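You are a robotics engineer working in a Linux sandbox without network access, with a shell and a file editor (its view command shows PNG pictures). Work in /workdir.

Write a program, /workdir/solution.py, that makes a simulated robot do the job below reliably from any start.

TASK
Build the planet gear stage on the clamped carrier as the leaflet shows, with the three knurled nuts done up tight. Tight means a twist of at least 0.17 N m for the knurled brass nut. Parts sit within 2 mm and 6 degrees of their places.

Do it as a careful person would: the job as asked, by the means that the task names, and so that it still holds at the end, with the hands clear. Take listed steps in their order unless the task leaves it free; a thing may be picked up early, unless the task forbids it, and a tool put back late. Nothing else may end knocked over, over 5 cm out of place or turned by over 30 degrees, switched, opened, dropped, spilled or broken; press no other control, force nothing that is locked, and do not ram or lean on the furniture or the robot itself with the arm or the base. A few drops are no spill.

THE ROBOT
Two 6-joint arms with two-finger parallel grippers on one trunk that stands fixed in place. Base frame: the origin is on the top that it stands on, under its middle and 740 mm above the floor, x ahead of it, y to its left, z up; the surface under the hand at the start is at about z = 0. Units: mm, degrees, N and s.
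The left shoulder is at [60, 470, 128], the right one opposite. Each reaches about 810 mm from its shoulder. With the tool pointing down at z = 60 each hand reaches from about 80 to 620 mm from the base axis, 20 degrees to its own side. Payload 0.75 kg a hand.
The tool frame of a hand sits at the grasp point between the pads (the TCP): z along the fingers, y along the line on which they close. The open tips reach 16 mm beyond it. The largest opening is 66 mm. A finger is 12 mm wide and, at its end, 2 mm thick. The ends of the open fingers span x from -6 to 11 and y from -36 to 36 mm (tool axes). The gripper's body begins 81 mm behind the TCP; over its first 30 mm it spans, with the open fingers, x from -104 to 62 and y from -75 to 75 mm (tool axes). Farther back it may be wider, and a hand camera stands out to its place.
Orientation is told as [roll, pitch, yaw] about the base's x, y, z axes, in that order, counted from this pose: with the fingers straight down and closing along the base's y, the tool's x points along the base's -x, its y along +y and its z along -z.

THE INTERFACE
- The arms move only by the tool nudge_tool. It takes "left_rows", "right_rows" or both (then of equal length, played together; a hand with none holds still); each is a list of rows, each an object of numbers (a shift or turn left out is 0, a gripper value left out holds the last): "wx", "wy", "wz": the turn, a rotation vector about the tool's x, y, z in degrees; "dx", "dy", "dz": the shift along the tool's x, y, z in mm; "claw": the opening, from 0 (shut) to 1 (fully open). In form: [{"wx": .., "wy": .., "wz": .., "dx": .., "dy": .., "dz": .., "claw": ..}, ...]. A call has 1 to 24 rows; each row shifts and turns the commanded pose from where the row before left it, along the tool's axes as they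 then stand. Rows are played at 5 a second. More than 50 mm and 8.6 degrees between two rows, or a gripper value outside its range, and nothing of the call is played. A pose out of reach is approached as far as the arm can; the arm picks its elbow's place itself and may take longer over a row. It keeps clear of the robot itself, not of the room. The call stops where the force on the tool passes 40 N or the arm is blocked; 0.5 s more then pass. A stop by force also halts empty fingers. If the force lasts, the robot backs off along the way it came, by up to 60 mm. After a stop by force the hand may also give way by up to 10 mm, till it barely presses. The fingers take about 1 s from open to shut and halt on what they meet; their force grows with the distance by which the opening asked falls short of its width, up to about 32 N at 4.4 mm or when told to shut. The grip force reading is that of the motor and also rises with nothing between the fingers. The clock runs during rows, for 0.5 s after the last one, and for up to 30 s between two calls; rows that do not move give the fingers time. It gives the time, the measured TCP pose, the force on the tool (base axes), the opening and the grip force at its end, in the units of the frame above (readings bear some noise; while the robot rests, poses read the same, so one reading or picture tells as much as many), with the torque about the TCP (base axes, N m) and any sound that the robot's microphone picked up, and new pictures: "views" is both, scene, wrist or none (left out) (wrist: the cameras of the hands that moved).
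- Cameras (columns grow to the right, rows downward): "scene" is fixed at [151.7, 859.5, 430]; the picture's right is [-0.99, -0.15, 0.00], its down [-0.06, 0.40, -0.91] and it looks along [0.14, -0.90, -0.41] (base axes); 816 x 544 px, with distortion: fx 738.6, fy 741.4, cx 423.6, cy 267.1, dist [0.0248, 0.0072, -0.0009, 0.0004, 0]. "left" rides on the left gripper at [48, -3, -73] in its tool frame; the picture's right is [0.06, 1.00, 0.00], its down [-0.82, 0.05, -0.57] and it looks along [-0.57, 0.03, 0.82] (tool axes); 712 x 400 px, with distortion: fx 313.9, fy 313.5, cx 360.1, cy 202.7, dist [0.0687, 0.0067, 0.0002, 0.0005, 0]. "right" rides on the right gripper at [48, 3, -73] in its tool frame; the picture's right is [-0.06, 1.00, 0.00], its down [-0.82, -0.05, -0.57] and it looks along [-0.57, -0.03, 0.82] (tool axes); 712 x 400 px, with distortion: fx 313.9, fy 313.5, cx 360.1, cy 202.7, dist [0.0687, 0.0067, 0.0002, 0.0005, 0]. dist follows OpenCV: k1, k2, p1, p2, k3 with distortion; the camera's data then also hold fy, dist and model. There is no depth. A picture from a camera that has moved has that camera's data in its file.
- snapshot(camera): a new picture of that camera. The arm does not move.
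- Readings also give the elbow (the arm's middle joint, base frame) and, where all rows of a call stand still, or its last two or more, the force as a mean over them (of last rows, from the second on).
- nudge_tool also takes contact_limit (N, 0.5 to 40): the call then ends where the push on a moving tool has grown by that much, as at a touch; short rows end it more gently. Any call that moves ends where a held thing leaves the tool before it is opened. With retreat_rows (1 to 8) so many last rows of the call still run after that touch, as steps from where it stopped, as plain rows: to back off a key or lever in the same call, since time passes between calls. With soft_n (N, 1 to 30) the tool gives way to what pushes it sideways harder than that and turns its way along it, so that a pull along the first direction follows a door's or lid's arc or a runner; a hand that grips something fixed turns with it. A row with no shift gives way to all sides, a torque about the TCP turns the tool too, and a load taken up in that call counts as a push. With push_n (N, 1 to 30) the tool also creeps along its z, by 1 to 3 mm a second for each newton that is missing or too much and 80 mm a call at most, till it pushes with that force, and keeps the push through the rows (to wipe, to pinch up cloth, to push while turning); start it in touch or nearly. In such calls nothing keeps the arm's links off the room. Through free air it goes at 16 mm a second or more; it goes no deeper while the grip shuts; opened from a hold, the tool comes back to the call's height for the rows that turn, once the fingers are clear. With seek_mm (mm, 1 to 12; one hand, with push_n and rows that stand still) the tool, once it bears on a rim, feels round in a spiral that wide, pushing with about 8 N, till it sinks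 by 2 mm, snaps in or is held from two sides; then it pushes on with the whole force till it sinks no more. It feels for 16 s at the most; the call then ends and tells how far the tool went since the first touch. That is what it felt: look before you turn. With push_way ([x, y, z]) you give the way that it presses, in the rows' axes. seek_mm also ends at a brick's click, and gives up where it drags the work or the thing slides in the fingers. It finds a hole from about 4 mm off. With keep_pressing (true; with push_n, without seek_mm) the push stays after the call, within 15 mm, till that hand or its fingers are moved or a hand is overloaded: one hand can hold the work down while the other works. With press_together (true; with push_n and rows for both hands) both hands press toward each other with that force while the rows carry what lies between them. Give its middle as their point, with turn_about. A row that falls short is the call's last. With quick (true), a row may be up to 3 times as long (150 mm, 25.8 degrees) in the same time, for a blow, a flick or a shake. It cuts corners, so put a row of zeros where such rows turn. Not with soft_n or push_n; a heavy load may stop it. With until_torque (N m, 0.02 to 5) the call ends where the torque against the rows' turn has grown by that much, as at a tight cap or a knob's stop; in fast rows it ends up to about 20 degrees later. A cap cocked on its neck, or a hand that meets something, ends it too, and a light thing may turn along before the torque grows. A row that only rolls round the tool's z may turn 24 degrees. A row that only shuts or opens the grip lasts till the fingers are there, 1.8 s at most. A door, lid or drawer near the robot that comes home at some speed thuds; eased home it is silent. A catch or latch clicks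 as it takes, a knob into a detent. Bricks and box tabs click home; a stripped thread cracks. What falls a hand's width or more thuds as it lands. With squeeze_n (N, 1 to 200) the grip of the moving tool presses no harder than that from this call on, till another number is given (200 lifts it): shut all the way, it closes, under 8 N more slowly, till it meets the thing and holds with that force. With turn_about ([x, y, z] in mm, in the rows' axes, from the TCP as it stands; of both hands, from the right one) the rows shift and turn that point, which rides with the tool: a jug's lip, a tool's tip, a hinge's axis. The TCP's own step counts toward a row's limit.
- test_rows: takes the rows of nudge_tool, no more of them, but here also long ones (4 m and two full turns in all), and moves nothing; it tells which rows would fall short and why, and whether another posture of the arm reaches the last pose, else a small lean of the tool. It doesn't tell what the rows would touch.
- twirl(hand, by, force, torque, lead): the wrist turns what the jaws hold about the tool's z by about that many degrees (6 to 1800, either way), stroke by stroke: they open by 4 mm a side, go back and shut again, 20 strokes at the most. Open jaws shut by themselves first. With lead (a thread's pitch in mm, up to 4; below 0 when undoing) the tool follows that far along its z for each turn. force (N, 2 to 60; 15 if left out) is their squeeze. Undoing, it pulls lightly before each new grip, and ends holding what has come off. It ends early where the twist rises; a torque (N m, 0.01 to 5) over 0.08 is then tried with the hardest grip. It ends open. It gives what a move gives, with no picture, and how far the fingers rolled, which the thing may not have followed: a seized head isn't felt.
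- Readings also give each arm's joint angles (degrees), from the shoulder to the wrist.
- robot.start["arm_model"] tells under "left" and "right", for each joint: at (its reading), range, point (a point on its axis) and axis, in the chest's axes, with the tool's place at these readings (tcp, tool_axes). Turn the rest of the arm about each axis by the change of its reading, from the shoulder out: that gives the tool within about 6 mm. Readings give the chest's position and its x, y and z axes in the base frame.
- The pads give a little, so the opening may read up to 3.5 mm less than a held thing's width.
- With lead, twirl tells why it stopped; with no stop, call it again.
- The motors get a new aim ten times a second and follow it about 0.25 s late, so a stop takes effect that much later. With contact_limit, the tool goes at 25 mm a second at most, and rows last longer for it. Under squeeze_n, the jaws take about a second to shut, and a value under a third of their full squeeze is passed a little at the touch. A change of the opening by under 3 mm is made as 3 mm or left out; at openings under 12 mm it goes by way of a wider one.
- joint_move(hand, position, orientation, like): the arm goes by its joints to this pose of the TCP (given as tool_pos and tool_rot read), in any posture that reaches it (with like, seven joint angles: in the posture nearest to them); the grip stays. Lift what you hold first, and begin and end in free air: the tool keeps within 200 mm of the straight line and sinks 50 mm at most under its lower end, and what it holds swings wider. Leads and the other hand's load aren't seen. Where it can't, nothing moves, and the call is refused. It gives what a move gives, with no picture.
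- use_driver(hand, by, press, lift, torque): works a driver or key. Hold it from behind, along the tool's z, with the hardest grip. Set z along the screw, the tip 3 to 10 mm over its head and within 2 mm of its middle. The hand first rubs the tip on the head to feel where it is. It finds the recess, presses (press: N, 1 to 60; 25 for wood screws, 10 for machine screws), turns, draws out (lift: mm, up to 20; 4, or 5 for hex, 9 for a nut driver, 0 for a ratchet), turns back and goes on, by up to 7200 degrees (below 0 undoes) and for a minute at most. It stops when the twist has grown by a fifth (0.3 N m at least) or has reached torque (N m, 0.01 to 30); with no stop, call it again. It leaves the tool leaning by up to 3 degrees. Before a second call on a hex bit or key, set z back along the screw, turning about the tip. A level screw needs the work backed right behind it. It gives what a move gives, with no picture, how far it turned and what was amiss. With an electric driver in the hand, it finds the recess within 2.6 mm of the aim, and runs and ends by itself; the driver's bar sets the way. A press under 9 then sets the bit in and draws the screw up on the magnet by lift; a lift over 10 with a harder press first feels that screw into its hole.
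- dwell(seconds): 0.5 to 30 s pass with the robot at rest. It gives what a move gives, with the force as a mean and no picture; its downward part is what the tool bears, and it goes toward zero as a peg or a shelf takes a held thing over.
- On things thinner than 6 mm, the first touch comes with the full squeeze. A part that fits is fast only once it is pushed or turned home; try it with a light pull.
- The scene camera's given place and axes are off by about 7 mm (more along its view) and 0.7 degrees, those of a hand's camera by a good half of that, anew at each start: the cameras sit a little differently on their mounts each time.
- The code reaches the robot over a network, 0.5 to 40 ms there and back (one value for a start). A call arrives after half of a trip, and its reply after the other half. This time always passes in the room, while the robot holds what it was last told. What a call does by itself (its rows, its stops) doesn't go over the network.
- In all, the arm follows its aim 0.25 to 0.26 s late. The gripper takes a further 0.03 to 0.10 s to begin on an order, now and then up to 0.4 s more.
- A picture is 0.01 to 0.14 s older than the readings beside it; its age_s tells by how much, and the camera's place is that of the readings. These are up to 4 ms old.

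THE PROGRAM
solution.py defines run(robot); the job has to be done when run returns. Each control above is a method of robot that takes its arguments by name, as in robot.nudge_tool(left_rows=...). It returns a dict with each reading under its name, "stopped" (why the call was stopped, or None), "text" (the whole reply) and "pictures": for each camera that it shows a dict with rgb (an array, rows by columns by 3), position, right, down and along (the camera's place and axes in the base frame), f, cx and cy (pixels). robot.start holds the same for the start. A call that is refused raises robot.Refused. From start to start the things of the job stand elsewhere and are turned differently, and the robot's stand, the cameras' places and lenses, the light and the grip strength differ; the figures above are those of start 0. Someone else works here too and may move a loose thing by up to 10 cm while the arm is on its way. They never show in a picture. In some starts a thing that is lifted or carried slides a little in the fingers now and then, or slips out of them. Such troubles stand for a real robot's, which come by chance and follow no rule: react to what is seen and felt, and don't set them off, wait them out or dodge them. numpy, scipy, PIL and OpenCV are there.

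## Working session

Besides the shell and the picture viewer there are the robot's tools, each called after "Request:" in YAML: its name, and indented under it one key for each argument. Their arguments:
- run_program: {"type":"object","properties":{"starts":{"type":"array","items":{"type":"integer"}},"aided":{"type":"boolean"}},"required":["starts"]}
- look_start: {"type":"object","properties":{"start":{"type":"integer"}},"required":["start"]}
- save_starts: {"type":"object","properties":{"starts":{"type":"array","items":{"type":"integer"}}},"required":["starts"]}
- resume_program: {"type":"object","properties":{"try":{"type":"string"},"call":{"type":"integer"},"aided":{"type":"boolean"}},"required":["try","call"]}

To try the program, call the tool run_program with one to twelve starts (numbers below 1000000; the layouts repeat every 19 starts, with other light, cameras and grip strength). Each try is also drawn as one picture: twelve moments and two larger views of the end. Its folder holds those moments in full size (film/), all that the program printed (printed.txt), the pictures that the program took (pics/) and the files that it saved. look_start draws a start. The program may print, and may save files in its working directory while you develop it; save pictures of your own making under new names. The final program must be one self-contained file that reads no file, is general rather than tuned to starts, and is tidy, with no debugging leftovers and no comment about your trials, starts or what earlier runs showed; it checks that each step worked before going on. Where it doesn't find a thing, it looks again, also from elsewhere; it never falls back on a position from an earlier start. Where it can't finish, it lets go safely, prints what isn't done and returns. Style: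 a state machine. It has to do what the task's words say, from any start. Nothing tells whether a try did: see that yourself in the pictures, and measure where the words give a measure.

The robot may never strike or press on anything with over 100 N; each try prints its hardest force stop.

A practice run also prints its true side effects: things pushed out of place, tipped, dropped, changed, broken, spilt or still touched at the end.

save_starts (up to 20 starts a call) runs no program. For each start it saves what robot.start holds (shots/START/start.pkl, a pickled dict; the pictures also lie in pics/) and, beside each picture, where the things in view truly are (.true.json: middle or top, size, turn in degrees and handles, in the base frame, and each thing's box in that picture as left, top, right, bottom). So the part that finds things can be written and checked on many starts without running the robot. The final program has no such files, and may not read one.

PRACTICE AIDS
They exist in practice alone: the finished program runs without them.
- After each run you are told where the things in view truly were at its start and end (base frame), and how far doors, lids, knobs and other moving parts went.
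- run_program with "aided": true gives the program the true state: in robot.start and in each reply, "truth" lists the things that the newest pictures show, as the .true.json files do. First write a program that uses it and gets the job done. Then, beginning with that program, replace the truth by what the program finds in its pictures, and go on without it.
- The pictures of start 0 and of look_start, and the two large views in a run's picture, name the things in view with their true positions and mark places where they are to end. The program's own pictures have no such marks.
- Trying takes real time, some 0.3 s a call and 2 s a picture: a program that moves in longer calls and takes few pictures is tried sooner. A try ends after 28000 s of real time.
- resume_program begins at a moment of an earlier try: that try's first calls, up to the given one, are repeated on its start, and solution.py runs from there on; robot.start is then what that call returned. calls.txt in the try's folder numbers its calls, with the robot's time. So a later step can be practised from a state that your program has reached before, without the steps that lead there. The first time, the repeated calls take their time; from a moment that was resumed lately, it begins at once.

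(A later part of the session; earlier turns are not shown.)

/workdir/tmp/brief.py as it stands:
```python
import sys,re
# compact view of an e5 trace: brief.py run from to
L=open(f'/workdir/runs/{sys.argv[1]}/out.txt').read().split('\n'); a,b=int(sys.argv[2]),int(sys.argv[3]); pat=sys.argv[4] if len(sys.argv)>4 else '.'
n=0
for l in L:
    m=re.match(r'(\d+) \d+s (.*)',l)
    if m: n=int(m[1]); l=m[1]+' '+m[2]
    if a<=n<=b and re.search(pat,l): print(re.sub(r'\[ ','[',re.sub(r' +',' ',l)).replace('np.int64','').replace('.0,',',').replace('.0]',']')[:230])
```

```bash
cd /workdir && ls src dev tmp | head -100 && wc -l src/* && python tmp/brief.py 033_start168 150 300 | cut -c1-220 | head -120
```

```text
dev:
base.py
drops.py
drops2.py
e1.py
e2.py
e3.py
e4.py
e5.py
e6.py
e7.py
e8.py
grips.py
hooks.py
nuts.py
oldck.py
pushes.py
rec.py
resume.txt
stress.py
sunturn.py
tonut.py

src:
00_head.py
10_geometry.py
20_edges.py
30_fingers.py
40_shapes.py
45_spotting.py
50_kinematics.py
60_arm.py
65_table.py
70_plan.py
80_job.py

tmp:
a.png
arm1.py
arm2.py
armd.pkl
b.png
ba0.py
brief.py
bundle.py
cal0.pkl
cap.py
car.pkl
car.py
car2.pkl
car2.py
car3.pkl
car3.py
car4.py
car5.py
carfr.pkl
ck.py
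col.py
cover.py
crops.py
data.py
det.py
det0.pkl
det1.pkl
detrep.py
detshow.py
e1.py
e2.py
e3.py
e4.py
e5.py
e6.py
e7.py
e8.py
e9.py
eb.py
eb.txt
ed.py
ekf.py
ex.sh
ex.txt
ex0.txt
ex1.txt
ex2.txt
fd.py
fing.py
fing2.py
gos.pkl
gos.py
hr.py
hr2.py
hs.py
kin1.py
kp.py
lag.pkl
lagfit.py
lagplot.py
lay.py
lg.py
lh.py
    12 src/00_head.py
    99 src/10_geometry.py
   301 src/20_edges.py
    61 src/30_fingers.py
   175 src/40_shapes.py
   255 src/45_spotting.py
   150 src/50_kinematics.py
   255 src/60_arm.py
   238 src/65_table.py
   226 src/70_plan.py
   697 src/80_job.py
  2469 total
150 see car 0.61 n571 [-0.1 -0.1 0. 0. ] 
150 held 0.72/0.73 n171 [0.2 -0. -0.2 0.1 -0.2 0.1] h 53.6 sw 1
151 see car 0.62 n658 [-0. -0. -0. 0.] 
151 held 0.71/0.71 n169 [0. -0. -0. 0. -0.1 0. ] h 28.5 sw 0
151 STATE INSERT 8
152 dip r [-1.4 -0.4 -1.9] h 5.0 off 1.6 tilt 0.5 F [2.4 -1.5 3.1]
152 see car 0.61 n771 [0. 0.1 -0.2 0. ] 
152 held 0.76/0.76 n169 [-0. -0. 0.1 -0. -0.1 -0. ] h 5.2 sw 0
153 dip [-0.2 0.2 -0.9] h -5.9 off 0.3 tilt 0.1 F [1.4 -2. 3.4]
153 held 0.76/0.76 n169 [0. -0. -0. 0. 0. 0.] h -5.8 sw 0
153 STATE LOWER 8
154 dip [0. 0.4 -1.1] h -13.9 off 0.4 tilt 0.2 F [0.3 2.5 2.3]
155 dip [0. 0. -1.8] h -15.7 off 0.0 tilt 0.2 F [-1.6 1.9 2.7]
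155 held 0.67/0.67 n169 [-0. -0. -0.1 0. -0.2 0. ] h -15.6 sw 0
156 grip 39 -> 39.1
156 STATE CHECK 8
157 see car 0.56 n827 [-0.1 0. 0.1 -0. ] 
157 placed 0.77 n57 [-0.4 0.4 -0.2 -0.3 -0.6 0. ] TRUE [371. 2.] [26, 42] t0 y-123.0
157 placed 0.51 n83 [-0. 0.1 7.4 0.2 0.4 0. ] TRUE [371. 2.] [26, 42] t0 y-123.0
157 STATE CHOOSE 9
157 PLAN ring right cost 1.5 at [383.5 -200.5] tilt 0 score 2.17 lean 0 span 12 
157 STATE APPROACH 9
160 see part 0.67 n198 [1.7 -1.2 -0.1 0. ] TRUE [388. -202.] [0, 18] t0 y-84.0
161 see part 0.55 n244 [0.1 0.3 0. 0. ] TRUE [388. -202.] [0, 18] t0 y-84.0
161 STATE GRASP 9
162 dip r [-1. 0.5 0.1] F [0.8 0.5 4.1]
162 see part 0.43 n219 [0.4 0.3 0.1 0. ] TRUE [388. -202.] [0, 18] t0 y-84.0
163 grip 0 -> 11.9
164 held 0.76/0.76 n180 [0.8 0.3 0.9 -0.5 -0.3 0.7] h 50.7 sw 1
164 STATE CARRY 9
166 see car 0.56 n594 [0.3 0.3 -0. 0. ] 
166 held 0.69/0.70 n181 [0. 0.1 -0. -0.2 -0.3 0.1] h 49.3 sw 1
167 see car 0.51 n575 [-0. -0.2 0.1 0. ] 
167 held 0.67/0.67 n181 [0. 0. -0. -0.1 -0. 0. ] h 20.3 sw 1
167 STATE INSERT 9
168 dip r [-1.3 -1.6 -5.5] h 0.9 off 2.6 tilt 1.0 F [1.4 2.5 -0.7]
168 see car 0.48 n525 [0.1 -0.1 -0.1 0. ] 
168 held 0.60/0.60 n181 [0. 0. -0. -0.1 -0. 0. ] h 1.0 sw 1
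169 dip r [-1.7 -0.2 -4.6] h 1.9 off 1.8 tilt 0.7 F [2.2 2.4 -1.3]
169 see car 0.49 n529 [-0.1 -0. -0.1 0. ] 
169 held 0.62/0.62 n179 [0. 0. -0. -0.1 -0. 0. ] h 2.0 sw 1
170 dip [0.6 0.4 -0.2] h -5.1 off 0.7 tilt 0.1 F [4.2 6. 1.9]
170 held 0.54/0.74 n178 [-1.5 -0.1 -0.6 0.4 -6.8 0.1] h -4.6 sw 7
171 dip r [-0.6 1.2 2. ] h -3.0 off 1.5 tilt 0.2 F [1.4 1.6 2.3]
171 held 0.74/0.74 n127 [-0. 0.1 0.3 -0.2 -0.2 0. ] h -3.2 sw 8
171 STATE LOWER 9
172 dip [-0.8 1.1 0.6] h -9.5 off 1.6 tilt 0.2 F [-1.2 -0.9 -1.4]
173 dip [-1.4 0.8 -1.5] h -11.2 off 1.8 tilt 0.2 F [3.1 4.4 -0.3]
173 held 0.73/0.74 n127 [-0. -0. -0.1 -0. -0.2 0. ] h -11.1 sw 8
174 grip 18 -> 18.9
174 STATE CHECK 9
175 see car 0.43 n679 [0. 0.1 0. 0. ] 
175 placed 0.65 n193 [-1.2 1.6 0. -0.1 0.3 -0. ] TRUE [384. 27.] [24, 42] t0 y96.0
175 placed 0.27 n179 [2.5 -2.7 3.6 3.2 1.4 0. ] TRUE [384. 27.] [24, 42] t0 y96.0
175 STATE CHOOSE 10
175 PLAN sun left cost 0.8 at [293.6 -24.5] tilt 0 score 2.34 lean 0 span 10 
175 STATE APPROACH 10
178 see part 0.67 n87 [-0. 0. -0. 0.] TRUE [298. -25.] [0, 54] t0 y-135.0
179 see part 0.70 n136 [0.4 -0.2 -0.2 -0. ] TRUE [298. -25.] [0, 54] t0 y-135.0
179 STATE GRASP 10
180 dip r [-0.7 0.1 0.7] F [1.3 -2.5 4. ]
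180 see part 0.75 n163 [-0. -0.3 -0.1 -0. ] TRUE [298. -25.] [0, 54] t0 y-135.0
181 grip 0 -> 8.8
182 held 0.65/0.66 n99 [0.2 -0.1 -0.1 0.3 -0.1 -0. ] h 69.8 sw 0
182 STATE CARRY 10
183 see car 0.46 n608 [-0. 0.1 0.2 0. ] 
183 held 0.65/0.65 n99 [-0.3 0.1 0.1 -0.1 -0.4 -0. ] h 67.2 sw 0
184 see car 0.42 n659 [0. 0.1 0. 0. ] 
184 held 0.62/0.65 n99 [0.1 0. 0.1 -0. 0.2 0. ] h 38.1 sw 0
184 STATE INSERT 10
185 dip r [-0.3 0.3 -2.5] h 4.5 off 0.6 tilt 0.2 F [-2.7 3.6 1.5]
185 see car 0.40 n698 [-0.1 -0. -0.1 0. ] 
185 held 0.63/0.63 n100 [-0. 0.1 -0.1 -0.1 -0. -0. ] h 4.8 sw 0
186 dip [-0.3 -0.1 1.7] h -3.3 off 0.3 tilt 0.2 F [-0.6 0.8 3.3]
186 held 0.61/0.62 n98 [0. -0.1 -0.2 0.1 -0. 0. ] h -3.1 sw 0
186 STATE LOWER 10
187 dip [-0. -0.1 0.9] h -9.2 off 0.3 tilt 0.2 F [2. -1.8 4.4]
188 dip [-0.2 0. 0.5] h -15.5 off 0.4 tilt 0.2 F [1.5 -3.5 2.6]
189 dip [-0.3 0. -2.1] h -17.6 off 0.7 tilt 0.4 F [-8. 12.1 -0.9]
189 held 0.71/0.73 n97 [-0.4 0.2 0.1 -0.2 -0.4 -0. ] h -17.8 sw 1
190 grip 16 -> 15.8
190 STATE CHECK 10
191 see car 0.40 n786 [-0. -0.1 -0.1 -0. ] 
191 placed 0.59 n100 [-0.4 0.1 -0.3 -0.1 0.2 0. ] TRUE [385. 25.] [14, 68] t0 y-125.0
191 placed 0.50 n102 [-0.1 0.4 4.9 -1.4 0.3 -0. ] TRUE [385. 25.] [14, 68] t0 y-125.0
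191 STATE CHOOSE 11
191 PLAN plate right cost 3.9 at [522.5 -135.5] tilt 0 score 3.01 lean 8 span 32 
191 STATE APPROACH 11
193 see part 0.72 n341 [0.4 0. -0.1 0. ] TRUE [529. -134.] [0, 17] t0 y-175.0
194 see part 0.53 n577 [-0.4 -0.4 0.3 -0.3] TRUE [529. -134.] [0, 17] t0 y-175.0
194 STATE GRASP 11
195 dip r [-1.1 0.4 3.6] F [0.5 0.8 3.1]
195 see part 0.48 n678 [-0.4 -0.1 0.2 0.2] TRUE [529. -134.] [0, 17] t0 y-175.0
196 dip r [1.4 -0.2 1. ] F [1.2 1.1 2.5]
197 grip 0 -> 33.1
198 held 0.39/0.43 n358 [-0.4 0.1 -0.2 -0.3 -0.5 0.2] h 46.6 sw 1
198 STATE CARRY 11
199 see car 0.61 n111 [0.1 0. 0.1 0. ] 
199 held 0.46/0.45 n564 [0.2 -0.1 -0.6 -0.1 0.8 -0.1] h 36.3 sw 0
200 see car 0.60 n127 [0. -0. -0. 0.] 
200 held 0.48/0.48 n562 [0. 0. 0. 0.1 0. 0. ] h 14.7 sw 0
200 STATE INSERT 11
201 dip r [-0.6 -0. -6.8] h 0.2 off 0.8 tilt 0.5 F [5.2 7.6 0.9]
201 see car 0.59 n147 [0.1 0.1 0.1 -0. ] 
201 held 0.51/0.50 n562 [0. -0. -0.1 0. -0. 0.1] h 0.2 sw 0
202 dip r [0.1 1.1 1.6] h 8.7 off 1.1 tilt 0.1 F [1.7 3. 3.2]
202 see car 0.56 n128 [-0.1 0. -0. 0. ] 
202 held 0.50/0.50 n562 [-0. 0. 0. -0. 0. -0.] h 8.6 sw 0
203 dip [0.5 -0.6 -8.1] h -13.1 off 0.9 tilt 0.6 F [7.8 13.3 1.1]
203 held 0.47/0.47 n564 [0.1 -0. -0.2 -0.2 0.6 0.1] h -13.0 sw 1
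203 STATE LOWER 11
204 dip [0.1 -0.9 -1.7] h -19.7 off 0.8 tilt 0.2 F [8. 12.3 7.6]
205 dip [0.3 -0.7 0. ] h -19.7 off 0.7 tilt 0.3 F [5.7 8.7 5.3]
205 held 0.50/0.50 n564 [0.1 0.1 -0.1 -0.1 0.7 -0.2] h -19.6 sw 2
206 grip 38 -> 38.2
206 STATE CHECK 11
207 see car 0.27 n693 [0.2 -0.1 -0. -0. ] 
207 placed 0.54 n343 [0.5 -0.2 -0.7 0.4 -0.1 -0.3] TRUE [385. 25.] [44, 61] t0 y-90.0
207 placed 0.53 n362 [0.5 -0.3 -0.5 0.3 -0.1 -0.4] TRUE [385. 25.] [44, 61] t0 y-90.0
207 STATE CHOOSE 12
```

```bash
cd /workdir && cat src/80_job*
```

```text
# ---------------------------------------------------------------- the job

class State(Enum):
    LOCATE = auto()     # find the carrier
    CALIBRATE = auto()  # show it to both hands' cameras
    SEARCH = auto()     # look over the table
    INSPECT = auto()    # look from above and from the side at what may be a stray part
    CHOOSE = auto()     # pick a part for the next slot, and a way to take it
    APPROACH = auto()   # bring the hand over the part and make sure of it
    GRASP = auto()
    CARRY = auto()
    SET_DOWN = auto()   # leave the part where, or as, it is better to take
    INSERT = auto()     # feel for the hole, pin or stud
    LOWER = auto()      # bring the part down to its seat and let go
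    START_NUT = auto()  # turn a nut onto its thread before the fingers first let go of it
    REACH_NUT = auto()  # bring the hand that can turn it best over it
    TURN_NUT = auto()   # one stroke of the wrist
    CHECK = auto()      # see that the part sits
    PRESS = auto()
    CENTRE = auto()     # see that the ring lies in the middle of its play
    PUSH = auto()
    LOST = auto()       # the part has left the fingers
    BACK_OFF = auto()   # a move was stopped
    END = auto()


class Job:
    """The state machine; each state is the method of its name, which returns the next state."""

    SCATTER = [0.4, 0.4, 0.4, 0.12, 0.12, 0.08]     # of the carrier's seen pose, beyond what the calibration explains
    SNUG = 0.17             # N m, as read: a nut that resists so much has met its seat
    TIGHT = 0.23            # N m, as read: the twist asked for, and what the wrist's friction may add
    STALLS = 8              # strokes at its seat, each of which still takes a nut a degree or two further
    SWUNG = 15              # degrees by which a part may tip in the fingers before it is set down and taken anew
    PATIENCE = 24           # setbacks for one slot

    def __init__(self, robot):
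        self.calibration = Calibration()
        self.arms = [Arm(robot, hand, self.calibration) for hand in HANDS]
        self.table = Table(self.calibration)
        self.survey = Survey(self.arms)
        self.planner = Planner(self.arms, self.table)
        self.state, self.resume = State.LOCATE, State.LOCATE
        self.todo = leaflet()
        self.arm = None         # the one at work
        self.move = None
        self.held = None        # the pose of the part in the fingers, in the tool's axes
        self.seen = None        # the pose in which the part was last seen on the carrier
        self.setbacks = self.searches = self.presses = self.pushes = 0
        self.give = 1.0         # by how much the arm yields when it pushes the ring
        self.turned = 0.0       # degrees through which the nut at hand has been run down
        self.stalls = []        # the greatest twist of each stroke in which it stood fast
        self.trouble = None

    def run(self):
        while self.state is not State.END:
            self.step()
        self.end()

    def step(self):
        try:
            self.state = getattr(self, self.state.name.lower())()
        except Slipped:
            self.state = self.setback(State.LOST, 'it slipped from the fingers')
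        except Blocked as blocked:
            if self.state is not State.BACK_OFF:
                self.resume = self.state
            self.state = self.setback(State.BACK_OFF, str(blocked))

    def setback(self, state, trouble):
        self.setbacks, self.trouble = self.setbacks + 1, trouble
        return state if self.setbacks < self.PATIENCE else State.END

    # ---- where things are

    @property
    def slot(self):
        return self.todo[0]

    @property
    def carrier(self):
        return self.calibration.carrier

    def standing(self, part):
        return shifted(part.frame, self.calibration.table * UP)

    @property
    def grasp_pose(self):
        return self.standing(self.move.part) @ self.move.hold

    def slot_pose(self, height):
        return self.slot.frame(self.carrier, height, self.move.turn)

    def aim(self, height):
        """The tool's pose that puts the foot of the held part at a height in its slot."""
        return self.slot_pose(height) @ inverse(self.held)

    @property
    def height(self):
        return (self.arm.tool @ self.held)[2, 3] - self.calibration.table

    @property
    def seen_height(self):
        return self.seen[2, 3] - self.calibration.table

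    @property
    def offset(self):
        return norm((self.arm.tool @ self.held)[:2, 3] - self.slot_pose(0)[:2, 3])

    # ---- looking

    def see_carrier(self, view):
        cover = [] if self.held is None else [(self.slot.kind.shape, self.arm.tool @ self.held)]
        return self.arm.sight(view, self.table.built, self.carrier, True, self.SCATTER, 0.3, cover).score >= 0.3

    def see_part(self, view):
        """Finds the part that is to be taken anew; tells whether it is there."""
        part = self.move.part
        if part.lying or part.perched:
            return self.settles(view, 4)
        scatter = [0.3, 0.3, 0.8, 1, 1, 3 if part.period else 0.1]
        fit = self.arm.sight(view, part.shape, shifted(part.middle, self.calibration.table * UP), False, scatter, 0.25)
        if fit.score >= 0.25:
            part.place = self.calibration.watched[:2, 3]
            part.face(fit.pose)
        return fit.score >= 0.25

    def settles(self, view, leeway):
        """The same for a part that has fallen over or lies on other things."""
        part = self.move.part
        return settle(view if part.perched else self.table.blank_known(view, part.kind, part), part, leeway) > 0.4

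    def see_held(self, view):
        """Finds how the part sits in the fingers, also if it has slid or swung; tells whether it was seen.

        One that was taken lying shows little more than its end, so only its slide along itself is found.
        """
        def fitted(swing, spread, turn):
            start, axes = pose(rot([0, swing, 0]) @ held[:3, :3], held[:3, 3]), np.kron(np.eye(2), turn[:3, :3])
            return view.find(shape, tool @ start, axes @ np.diag(np.square(spread)) @ axes.T)

        def merit(fit):
            """Seen edge on, or if it is a pin end on, a part's rims run together and fit too easily."""
            sight = apply(inverse(fit.pose), view.eye)
            aslant, facing = norm(unit(sight)[:2]), abs(unit(sight)[2])
            return fit.score * min(2.5 * facing, 0.5 + 1.5 * aslant if part.kind is PIN else 1, 1)

        part, tool = self.move.part, self.arm.tool
        pinch = pose(None, apply(inverse(self.held), [3, 0, TIP - part.kind.hold / 2]))
        shape, held = part.shape.moved(*(UP * part.kind.height / 2 - pinch[:3, 3])), self.held @ pinch
        if part.lying:
            fit = fitted(0, [1.5, 1.5, 5, 0.7, 0.7, 0.7], tool @ held)
        else:
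            roll = 5 if part.kind is RING else 1.5
            fit = fitted(0, [1, 0.5, 1, roll / 2, 2, 1.5], tool)
            for swings, gain in (([0], 0.08), ([-50, -30, -15, 15, 30, 50], 0.12)):
                slid = max((fitted(swing, [3, 0.7, 4.5, roll, 10, 4], tool) for swing in swings), key=merit)
                fit = slid if merit(slid) > fit.score + gain else fit
                if fit.score > 0.42:
                    break
        if fit.score > 0.3:
            self.held = inverse(tool) @ fit.pose @ inverse(pinch)
        return fit.score > 0.3

    def see_work(self):
        view = self.arm.view()
        self.see_carrier(view)
        self.see_held(view)

    def see_placed(self, view, height, leeway):
        """The fit of the part that was let go at about this height in its slot."""
        spread = np.diag(np.square([1.0, 1, leeway, 2, 2, 2]))
        return view.find(self.slot.kind.shape, self.slot_pose(height), spread, [(self.table.built, self.carrier)])

    # ---- moving

    @property
    def arms_in_turn(self):
        return sorted(self.arms, key=lambda arm: arm is not self.arm)

    def use(self, arm):
        """Puts an arm to work, after the other has made room."""
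        for other in self.arms:
            if other is not arm and self.arm is not arm:
                self.arm = other
                self.travel(outlook(other, 0, 230, 0), opening=FULL_OPENING)
        self.arm = arm

    def hand_points(self):
        points = np.vstack([BODY, finger_points(self.arm.opening)])
        if self.held is not None:
            points = np.vstack([points, apply(self.held, self.slot.kind.hoops).reshape(-1, 3)[::3]])
        return points

    def too_low(self, tool):
        """By how much the hand or its load would hang under the height of travel."""
        return CLEAR - apply(tool, self.hand_points())[:, 2].min()

    def travel(self, target, opening=None, look=False):
        """Goes to a pose at the height of travel, and round whatever stands higher."""
        arm = self.arm
        if self.too_low(arm.tool) > 15:
            arm.rise(self.too_low(arm.tool))
        if not arm.anchored:
            arm.anchor()
        descends = self.too_low(target) > 15
        over = arm.within_reach(shifted(target, UP * self.too_low(target) * descends))
        inward = self.planner.inward(arm, over, self.hand_points())
        arm.go(over, inward=inward, opening=opening, look=look and not descends)
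        if descends:
            arm.go(arm.within_reach(target), pace=20, look=look)

    def home_in(self, target, aside, below, above):
        """Dips to a pose, which target() gives, until the tool is near enough; tells whether it is."""
        for _ in range(5):
            miss = self.arm.tool[:3, 3] - target()[:3, 3]
            if norm(miss[:2]) < aside and -below < miss[2] < above:
                return True
            self.arm.probe(target())
        return norm(self.arm.tool[:3, 3] - target()[:3, 3]) < 2 * aside

    def let_go(self, opening):
        self.arm.grip(opening)
        self.held = None

    # ---- the states

    def locate(self):
        """Looks for the carrier, first where both hands can work."""
        self.use(self.arms[1])
        self.survey.suspect(0.05, np.array([290.0, 0.0]), 110)
        while not self.survey.done:
            arm, tool = self.survey.next_view(self.arm)
            self.use(arm)
            self.travel(tool, opening=FULL_OPENING, look=True)
            arm.find_mount()
            frame = locate_carrier(arm.view())
            if frame is not None:
                self.calibration.state[Calibration.CARRIER] = (*frame[:2, 3], 0, yaw_of(frame))
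                if self.see_carrier(arm.view()):
                    return State.CALIBRATE
        self.trouble = 'the carrier was not found'
        return State.END

    def calibrate(self):
        for arm in self.arms_in_turn:
            self.use(arm)
            for back, height in ((130, 200), (50, 120)):
                out = unit((self.carrier[:3, 3] - arm.chain.shoulder) * (1, 1, 0))
                tool = pose(rot([0, 0, bearing_of(out)]) @ TOOL_DOWN, self.carrier[:3, 3] - back * out + height * UP)
                tools = np.array([shifted(tool, (ahead, 0, 0)) for ahead in range(0, 100, 5)])
                self.travel(tools[np.argmax(arm.margins(tools)[:, 0] > 2)], opening=FULL_OPENING, look=True)
                if back > 100:
                    arm.find_mount()
                view = arm.view()
                self.see_carrier(view)
                self.table.take_in(view)
        self.survey.suspect(1.0)
        return State.SEARCH

    def lacks(self, kind):
        return len(self.table.credible(kind)) < sum(slot.kind is kind for slot in self.todo)

    def search(self):
        """The first search covers the whole table; later ones end when the part, or a lead to it, is found."""
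        table, kind = self.table, self.slot.kind
        while not self.survey.done and (not self.searches or self.lacks(kind) and not table.leads):
            arm, tool = self.survey.next_view(self.arm)
            self.use(arm)
            self.travel(tool, opening=FULL_OPENING, look=True)
            table.take_in(arm.view())
        self.searches += 1
        return State.INSPECT if self.lacks(kind) and table.leads else State.CHOOSE

    def inspect(self):
        table, beside = self.table, None
        lead = table.next_lead()
        above = self.look_at(lead, [-UP], self.arms_in_turn)
        if above:
            table.take_in(above)
            lead = table.next_lead(lead)
            heading = aligned(above, replace(lead, tilt=90), 15).heading
            beside = self.look_at(lead, [np.r_[polar(1, heading + turn), -1] for turn in (-90, 90)], [self.arm]) or above
        if beside and lead.kind.broad:
            part = examine_broad([above, beside], lead)
        else:
            part = beside and examine([table.blank_known(view, lead.kind) for view in (above, beside)], lead)
        if not part or part.score < (0.53 if lead.kind.broad else 0.45 if lead.sure else 0.6):
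            table.blanks.append(lead.place)
            return State.SEARCH
        part = replace(part, score=2.0, sure=True)
        table.forget(part)
        table.parts.append(part)
        return State.CHOOSE

    def choose(self):
        if not self.todo:
            return State.END
        kind = self.slot.kind
        parts = self.table.credible(kind)[:sum(slot.kind is kind for slot in self.todo)]
        parts = [part for part in parts if part.score > min(0.3, parts[0].score / 2)]
        parts = [part for part in parts if part.tilt or part.level] or parts
        self.move = self.planner.fetch(self.slot, parts, self.arm)
        if np.isfinite(self.move.cost):
            self.table.lose(None)
            return State.APPROACH
        self.setbacks += 5
        self.table.parts = [part for part in self.table.parts if part not in parts]
        self.table.lose(kind)
        self.survey.suspect(1.0)
        return self.setback(State.SEARCH, 'it lies out of reach' if parts else 'it was not found')

    def look_at(self, lead, ways, arms):
        """A view of a lead from near, or None if no arm can get there."""
        arm, tool = self.planner.overlook(lead.middle[:3, 3], ways, arms)
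        if arm is None:
            return None
        self.use(arm)
        self.travel(tool, opening=FULL_OPENING, look=True)
        return arm.view()

    def approach(self):
        move, part = self.move, self.move.part
        self.use(move.arm)
        self.travel(self.grasp_pose @ HOVER @ pose(None, [30 * part.lying, 0, 0]), opening=FULL_OPENING, look=True)
        view = self.arm.view()
        if not self.confirms(view):
            return self.missing('it was not where it had been seen')
        self.calibration.watch(part.place, 5)
        self.see_part(view)
        over = apply(part.frame, part.kind.hoops)[..., 2].max() - apply(self.grasp_pose, [3, 0, TIP])[2] + 10
        self.arm.go(shifted(self.grasp_pose, over * UP), pace=25, opening=part.opening(move.hold), look=True)
        return State.GRASP if self.see_part(self.arm.view()) else self.missing('it was not where it had been seen')
< truncated lines 334-386 >
...ace=place, score=1.0))
            return self.setback(State.CHOOSE, 'it could not be set down so that a hand can fit it')
        self.table.lose(rest.kind)
        self.table.add_lead(Part(rest.kind, 0, place, score=1.0, sure=True))
        self.survey.suspect(0.3, place)
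        return self.setback(State.INSPECT, 'it could not be stood up')

    def carry(self):
        if self.swung > self.SWUNG:
            return self.start_over('it turned in the fingers')
        self.travel(self.aim(CLEAR), look=True)
        self.see_work()
        self.arm.go(self.arm.within_reach(self.aim(self.slot.clear)), pace=15, look=True)
        self.see_work()
        return State.INSERT

    @property
    def swung(self):
        """By how many degrees the part has tipped in the fingers since they took it."""
        return tilt_of(self.move.hold @ self.held)

    @property
    def entered(self):
        deep = self.height < self.slot.entry - (2.0 if self.slot.kind is NUT else 2.5)
        return deep and self.offset < 3.5 and tilt_of(self.arm.tool @ self.held) < 5

    def line_up(self):
        """Brings the held part just over its hole; tells whether it hangs true there."""
        for _ in range(3):
            if self.swung > self.SWUNG:
                break
            self.arm.probe(self.aim(self.slot.entry + 7), look=True)
            self.see_work()
            if self.height > self.slot.entry + 1 and self.offset < 2 and tilt_of(self.arm.tool @ self.held) < 2:
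                return True
        return False

    def insert(self):
        """Dips the part at its hole; where it lands on the rim, small rounds shake it in, or it is lifted for another dip."""
        arm, kind = self.arm, self.slot.kind
        for attempt in range(8):
            lined_up = attempt % 2 == 0 and self.line_up()
            if self.swung > self.SWUNG:
                return self.start_over('it turned in the fingers')
            arm.dip(self.aim(self.slot.entry - 5), rise=15 * (not lined_up), look=True)
            arm.learn_lag(self.aim(self.height))
            lag = arm.lag
            for turn in range(3 * (kind not in (PIN, BEARING))):
                if self.entered or self.offset > (2.6 if kind is RING else 1.6):
                    break
                self.wiggle(self.height - 6 - turn, 1.5 + turn / 2, turn > 0)
                arm.learn_lag(self.aim(self.height), 1)
            # A part that is pushed on a rim may give way in the fingers, so that the hand sinks without it.
            if self.see_held(arm.view()) and self.entered:
                return State.START_NUT if kind is NUT else State.LOWER
            arm.lag = lag
        return self.start_over('it did not go in')

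    def wiggle(self, height, circle, twists):
        """Pushes the held part down in a small round; a gear or the plate may also be turned to and fro."""
        twist = {PLANET: 8, RING: 5, SUN: 14, PLATE: 3}.get(self.slot.kind, 0) * twists
        self.arm.dip(self.aim(height), circle=circle, twist=twist, about=self.slot_pose(height)[:3, 3])

    def start_over(self, trouble):
        """Takes the held part back to the table, to be taken in another way."""
        self.planner.shunned.append((self.arm, self.arm.tool))
        self.arm.rise(max(self.too_low(self.arm.tool), 10), pace=12)
        return self.setback(State.SET_DOWN if self.plan_rest() else State.END, trouble)

    def plan_rest(self):
        """Finds a place on the table for the held part."""
        for hold in (inverse(self.held), self.move.hold):
            way = Move(0.0, self.arm, replace(self.move.part, place=self.arm.tool[:2, 3]), hold)
            self.move = replace(self.move, rest=self.planner.shift([way], {arm: 0.0 for arm in self.arms}).rest)
            if self.move.rest:
                self.held = inverse(hold)
                break
        return self.move.rest is not None

    def lower(self):
        arm, slot, stuck = self.arm, self.slot, 0
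        while self.height > slot.loose + 1.2 and stuck < 5:
            before = self.height
            self.wiggle(max(before - 7 - stuck, slot.loose - 1 - 2 * stuck), (1.2 + 0.4 * stuck) * (stuck > 0), stuck > 1)
            arm.learn_lag(self.aim(self.height), 0.5)
            stuck = stuck + 1 if before - self.height < 1 else 0
        arm.dip(self.aim(self.height), look=True)
        askew = not self.see_held(arm.view()) or tilt_of(arm.tool @ self.held) > (5 if slot.kind.broad else 10)
        if askew or self.height > slot.loose + (7 if slot.kind is BEARING else 5):
            arm.rise(max(self.too_low(arm.tool), 10), pace=8)
            return self.setback(State.CARRY, 'it jammed on its way down')
        self.let_go(slot.kind.width + 6)
        return State.CHECK

    def start_nut(self):
        arm = self.arm
        arm.dip(self.aim(self.height - 3))
        turn = min(60, roll_allowed(lean_of(arm.tool)), arm.chain.room_to_roll(arm.angles, 1))
        arm.roll(turn, 12)
        if self.height > self.slot.entry - 2 or self.offset > 3.5:
            return self.setback(State.CARRY, 'it did not take the thread')
        self.seen, self.turned, self.stalls = self.slot_pose(self.height), turn, []
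        self.let_go(NUT.width + 10)
        return State.REACH_NUT

    def reach_nut(self):
        move = self.planner.strokes(self.slot, self.arm)
        if not np.isfinite(move.cost):
            self.trouble = 'no hand can turn it'
            return State.END
        self.move = replace(move, part=self.move.part)
        self.use(move.arm)
        self.travel(shifted(self.stroke_start(), 22 * UP), opening=NUT.width + 10, look=True)
        return State.TURN_NUT

    def stroke_start(self):
        return self.slot_pose(self.seen_height) @ self.move.hold

    def turn_nut(self):
        arm, view = self.arm, self.arm.view()
        self.see_carrier(view)
        fit = self.see_placed(view, self.seen_height, 1.5)
        if fit.score < 0.3:
            return self.setback(State.CHECK, 'it was not seen on its stud')
        self.seen = fit.pose
        if not self.home_in(self.stroke_start, 1.8, 1.5, 2.0):
            return self.setback(State.REACH_NUT, 'the hand did not get round it')
        start = arm.chain.room_to_roll(arm.angles, 1)
        arm.grip(0, squeeze_n=200)
        if arm.opening > NUT.width - 4:
            self.judge(self.stroke())
        kept_hold = arm.opening > NUT.width - 4
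        arm.grip(NUT.width + 10)
        if self.tight:
            return State.CHECK
        if not kept_hold:
            return self.setback(State.REACH_NUT, 'the fingers came off it')
        if self.turned > 2 * RUN_DOWN or len(self.stalls) > 2 * self.STALLS:
            self.turned, self.stalls = 1.4 * RUN_DOWN, self.stalls[:self.STALLS]
            self.planner.shunned.append((arm, arm.tool))
            return self.setback(State.REACH_NUT, 'it did not come tight')
        arm.roll(arm.chain.room_to_roll(arm.angles, 1) - start, look=True)
        return State.TURN_NUT

    def stroke(self):
        """Turns the nut in the fingers, near its seat in steps; gives the twist after each of these.

        Fingers that slip on the knurl roll off it, so the stroke ends soon after the nut resists.
        """
        arm, twists = self.arm, [0.0]
        free = max((self.seen_height - self.slot.seat - 0.3) * 360 / PITCH, RUN_DOWN - 100 - self.turned)
        free = 0 if self.stalls else np.clip(free, 0, self.move.span)
        if free:
            arm.roll(free)
        place, left = arm.tool[:2, 3], self.move.span - free
        self.turned += free - 3
        while left > 4 and norm(arm.tool[:2, 3] - place) < 2:
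            step = min(4.5 if self.stalls or max(twists[-3:]) > 0.13 else 12, left)
            arm.roll(step, step / 2.5, still=2)
            twists.append(arm.twist)
            left, self.turned = left - step, self.turned + step
            if max(twists) > self.SNUG:
                left = min(left, 30)
            else:
                place = arm.tool[:2, 3]
        return np.array(twists[-8:])

    def judge(self, twists):
        """Takes note of a stroke in which the fingers rode over the knurl: the nut then holds all that they can give."""
        if twists.max() < 0.13 or self.turned < RUN_DOWN:
            self.stalls = []
        elif twists.max() > self.SNUG and (np.maximum.accumulate(twists) - twists).max() > 0.05:
            self.stalls.append(twists.max())

    @property
    def tight(self):
        return len(self.stalls) >= self.STALLS and max(self.stalls) > self.TIGHT

    def check(self):
        """Looks at the part in its slot, if need be from several sides."""
        arm, slot = self.arm, self.slot
        arm.rise(max(CLEAR - apply(arm.tool, [3, 0, TIP])[2], 10), pace=15, look=True)
        for side in (-1, 1, None):
            view = arm.view()
            self.see_carrier(view)
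            seated, raised = (self.see_placed(view, slot.seat + by, 3) for by in (0, 7))
            fit = raised if raised.score > seated.score + 0.1 else seated
            miss = step_between(self.slot_pose(slot.seat), fit.pose)
            if fit.score > 0.4 and norm(miss[:2]) < 3:
                break
            if side is None:
                return self.setback(State.LOST, 'it was not seen in its place')
            self.look_from(side)
        self.seen = fit.pose
        if slot.kind is NUT and not self.tight:
            return State.REACH_NUT
        presses = 3 if miss[2] > (1.2 if slot.kind is BEARING else 3) else int(slot.kind is BEARING)
        if slot.kind is not NUT and self.presses < presses:
            return State.PRESS
        if miss[2] > 4.5:
            self.trouble = 'it stands too high'
            return State.END
        self.table.fit(slot, self.move.turn)
        self.todo, self.planner.shunned = self.todo[1:], []
        self.setbacks, self.presses, self.turned, self.stalls, self.trouble = 0, 0, 0.0, [], None
        return State.CENTRE if slot.kind is BEARING else State.CHOOSE

    def centre(self):
        """Looks from above where the ring lies in the play that its teeth leave it."""
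        self.pushes += 1
        view = self.pushes < 6 and self.look_at(Part(RING, 0, self.carrier[:2, 3], level=DISC), [-UP], self.arms_in_turn)
        if not view or not self.see_carrier(view):
            return State.CHOOSE
        home = self.carrier @ upright(0, 0, DISC)
        fit = view.find(RING.shape, home, np.diag(np.square([2, 2, 0.5, 0.2, 0.2, 1])))
        astray = (fit.pose - home)[:2, 3]
        if fit.score < 0.35 or norm(astray) < 1.1:
            return State.CHOOSE
        if self.pushes > 1:
            self.give = min(self.give + 0.7 * astray @ unit(self.carrier[:2, :2] @ self.move.hold[:2, 3]), 3.0)
        self.move = self.planner.push(astray, self.arm)
        return State.PUSH if np.isfinite(self.move.cost) else State.CHOOSE

    def push(self):
        """Opens the hand beside the ring, so that the back of a finger pushes it to the middle."""
        arm, hold = self.move.arm, self.move.hold
        self.use(arm)
        self.travel(shifted(self.carrier @ hold, 25 * UP), opening=14, look=True)
        self.see_carrier(arm.view())
        if self.home_in(lambda: self.carrier @ hold, 1.5, 2, 2) and self.see_carrier(arm.view()):
            arm.grip(opening_to_ring(inverse(self.carrier) @ arm.tool, self.give))
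            arm.grip(14)
        arm.rise(50, pace=15)
        return State.CENTRE

    def look_from(self, side):
        """Looks at the slot from the left or the right of where the hand is."""
        place = self.slot_pose(0)[:3, 3]
        tools = np.array([spun(self.arm.tool, side * turn, place) for turn in range(70, -1, -10)])
        self.travel(tools[np.argmax(self.arm.margins(tools).min(-1) > 1.5)], opening=FULL_OPENING, look=True)

    def press(self):
        """Pushes the part home with the fingertips."""
        arm, kind = self.arm, self.slot.kind
        top = self.slot_pose(self.seen_height + kind.hold) @ self.move.hold
        self.presses += 1
        arm.go(arm.within_reach(shifted(top, 22 * UP)), pace=15, opening=kind.straddle)
        self.home_in(lambda: shifted(top, 7 * UP), 1.5, 3, 4)
        for depth in (3, 8 + 5 * self.presses):
            arm.dip(shifted(top, -depth * UP))
        arm.dip(shifted(top, 2 * UP), opening=kind.width + 6)
        return State.CHECK

    def lost(self):
        """A part that left the fingers over its slot may have fallen into it."""
        arm, kind = self.arm, self.slot.kind
        place = (self.slot_pose(0) if self.held is None else arm.tool @ self.held)[:2, 3]
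        if self.held is not None:
            arm.grip(0)
            if arm.opening > Arm.EMPTY:
                arm.laden = True
                return State.SET_DOWN if self.move.rest else State.CARRY
            over_slot = not self.move.rest and self.offset < 10
            self.let_go(kind.width + 6)
            if over_slot:
                return State.CHECK
        self.table.lose(kind)
        if kind.broad:
            self.table.add_lead(Part(kind, 0, place, score=1.0))
        self.survey.suspect(0.3, place)
        return State.SEARCH

    def back_off(self):
        arm = self.arm
        self.planner.shunned.append((arm, self.grasp_pose if self.resume is State.APPROACH else arm.tool))
        if self.held is None and arm.opening < self.slot.kind.width + 4:
            arm.grip(self.slot.kind.width + 6)
        if self.too_low(arm.tool) > -15:
            arm.rise(self.too_low(arm.tool) + 20, pace=12)
        arm.anchor()
        if self.held is not None:
            return State.CARRY if self.setbacks % 2 and not self.move.rest or not self.plan_rest() else State.SET_DOWN
        if self.resume in (State.LOWER, State.START_NUT, State.REACH_NUT, State.TURN_NUT, State.CHECK, State.PRESS):
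            return State.CHECK
        if self.resume is State.GRASP:
            return self.missing(self.trouble)
        if self.resume in (State.CENTRE, State.PUSH):
            return State.CENTRE
        return self.resume if self.resume in (State.LOCATE, State.CALIBRATE, State.SEARCH) else State.CHOOSE

    def end(self):
        """Lets go of what is held, takes the hands clear, and says how far the job got."""
        for action in (self.put_away, lambda: self.use(None)):
            try:
                action()
            except (Blocked, Slipped):
                self.held = None
        if self.todo:
            names = ', '.join(slot.kind.name for slot in self.todo)
            print(f'Not done: {names}. Stopped at the {self.slot.kind.name}, as {self.trouble}.')
        else:
            print('The stage is built and the three nuts are tight.')

    def put_away(self):
        trouble = self.trouble
        if self.held is not None and self.plan_rest():
            self.set_down()
        self.trouble = trouble


def run(robot):
    Job(robot).run()
```

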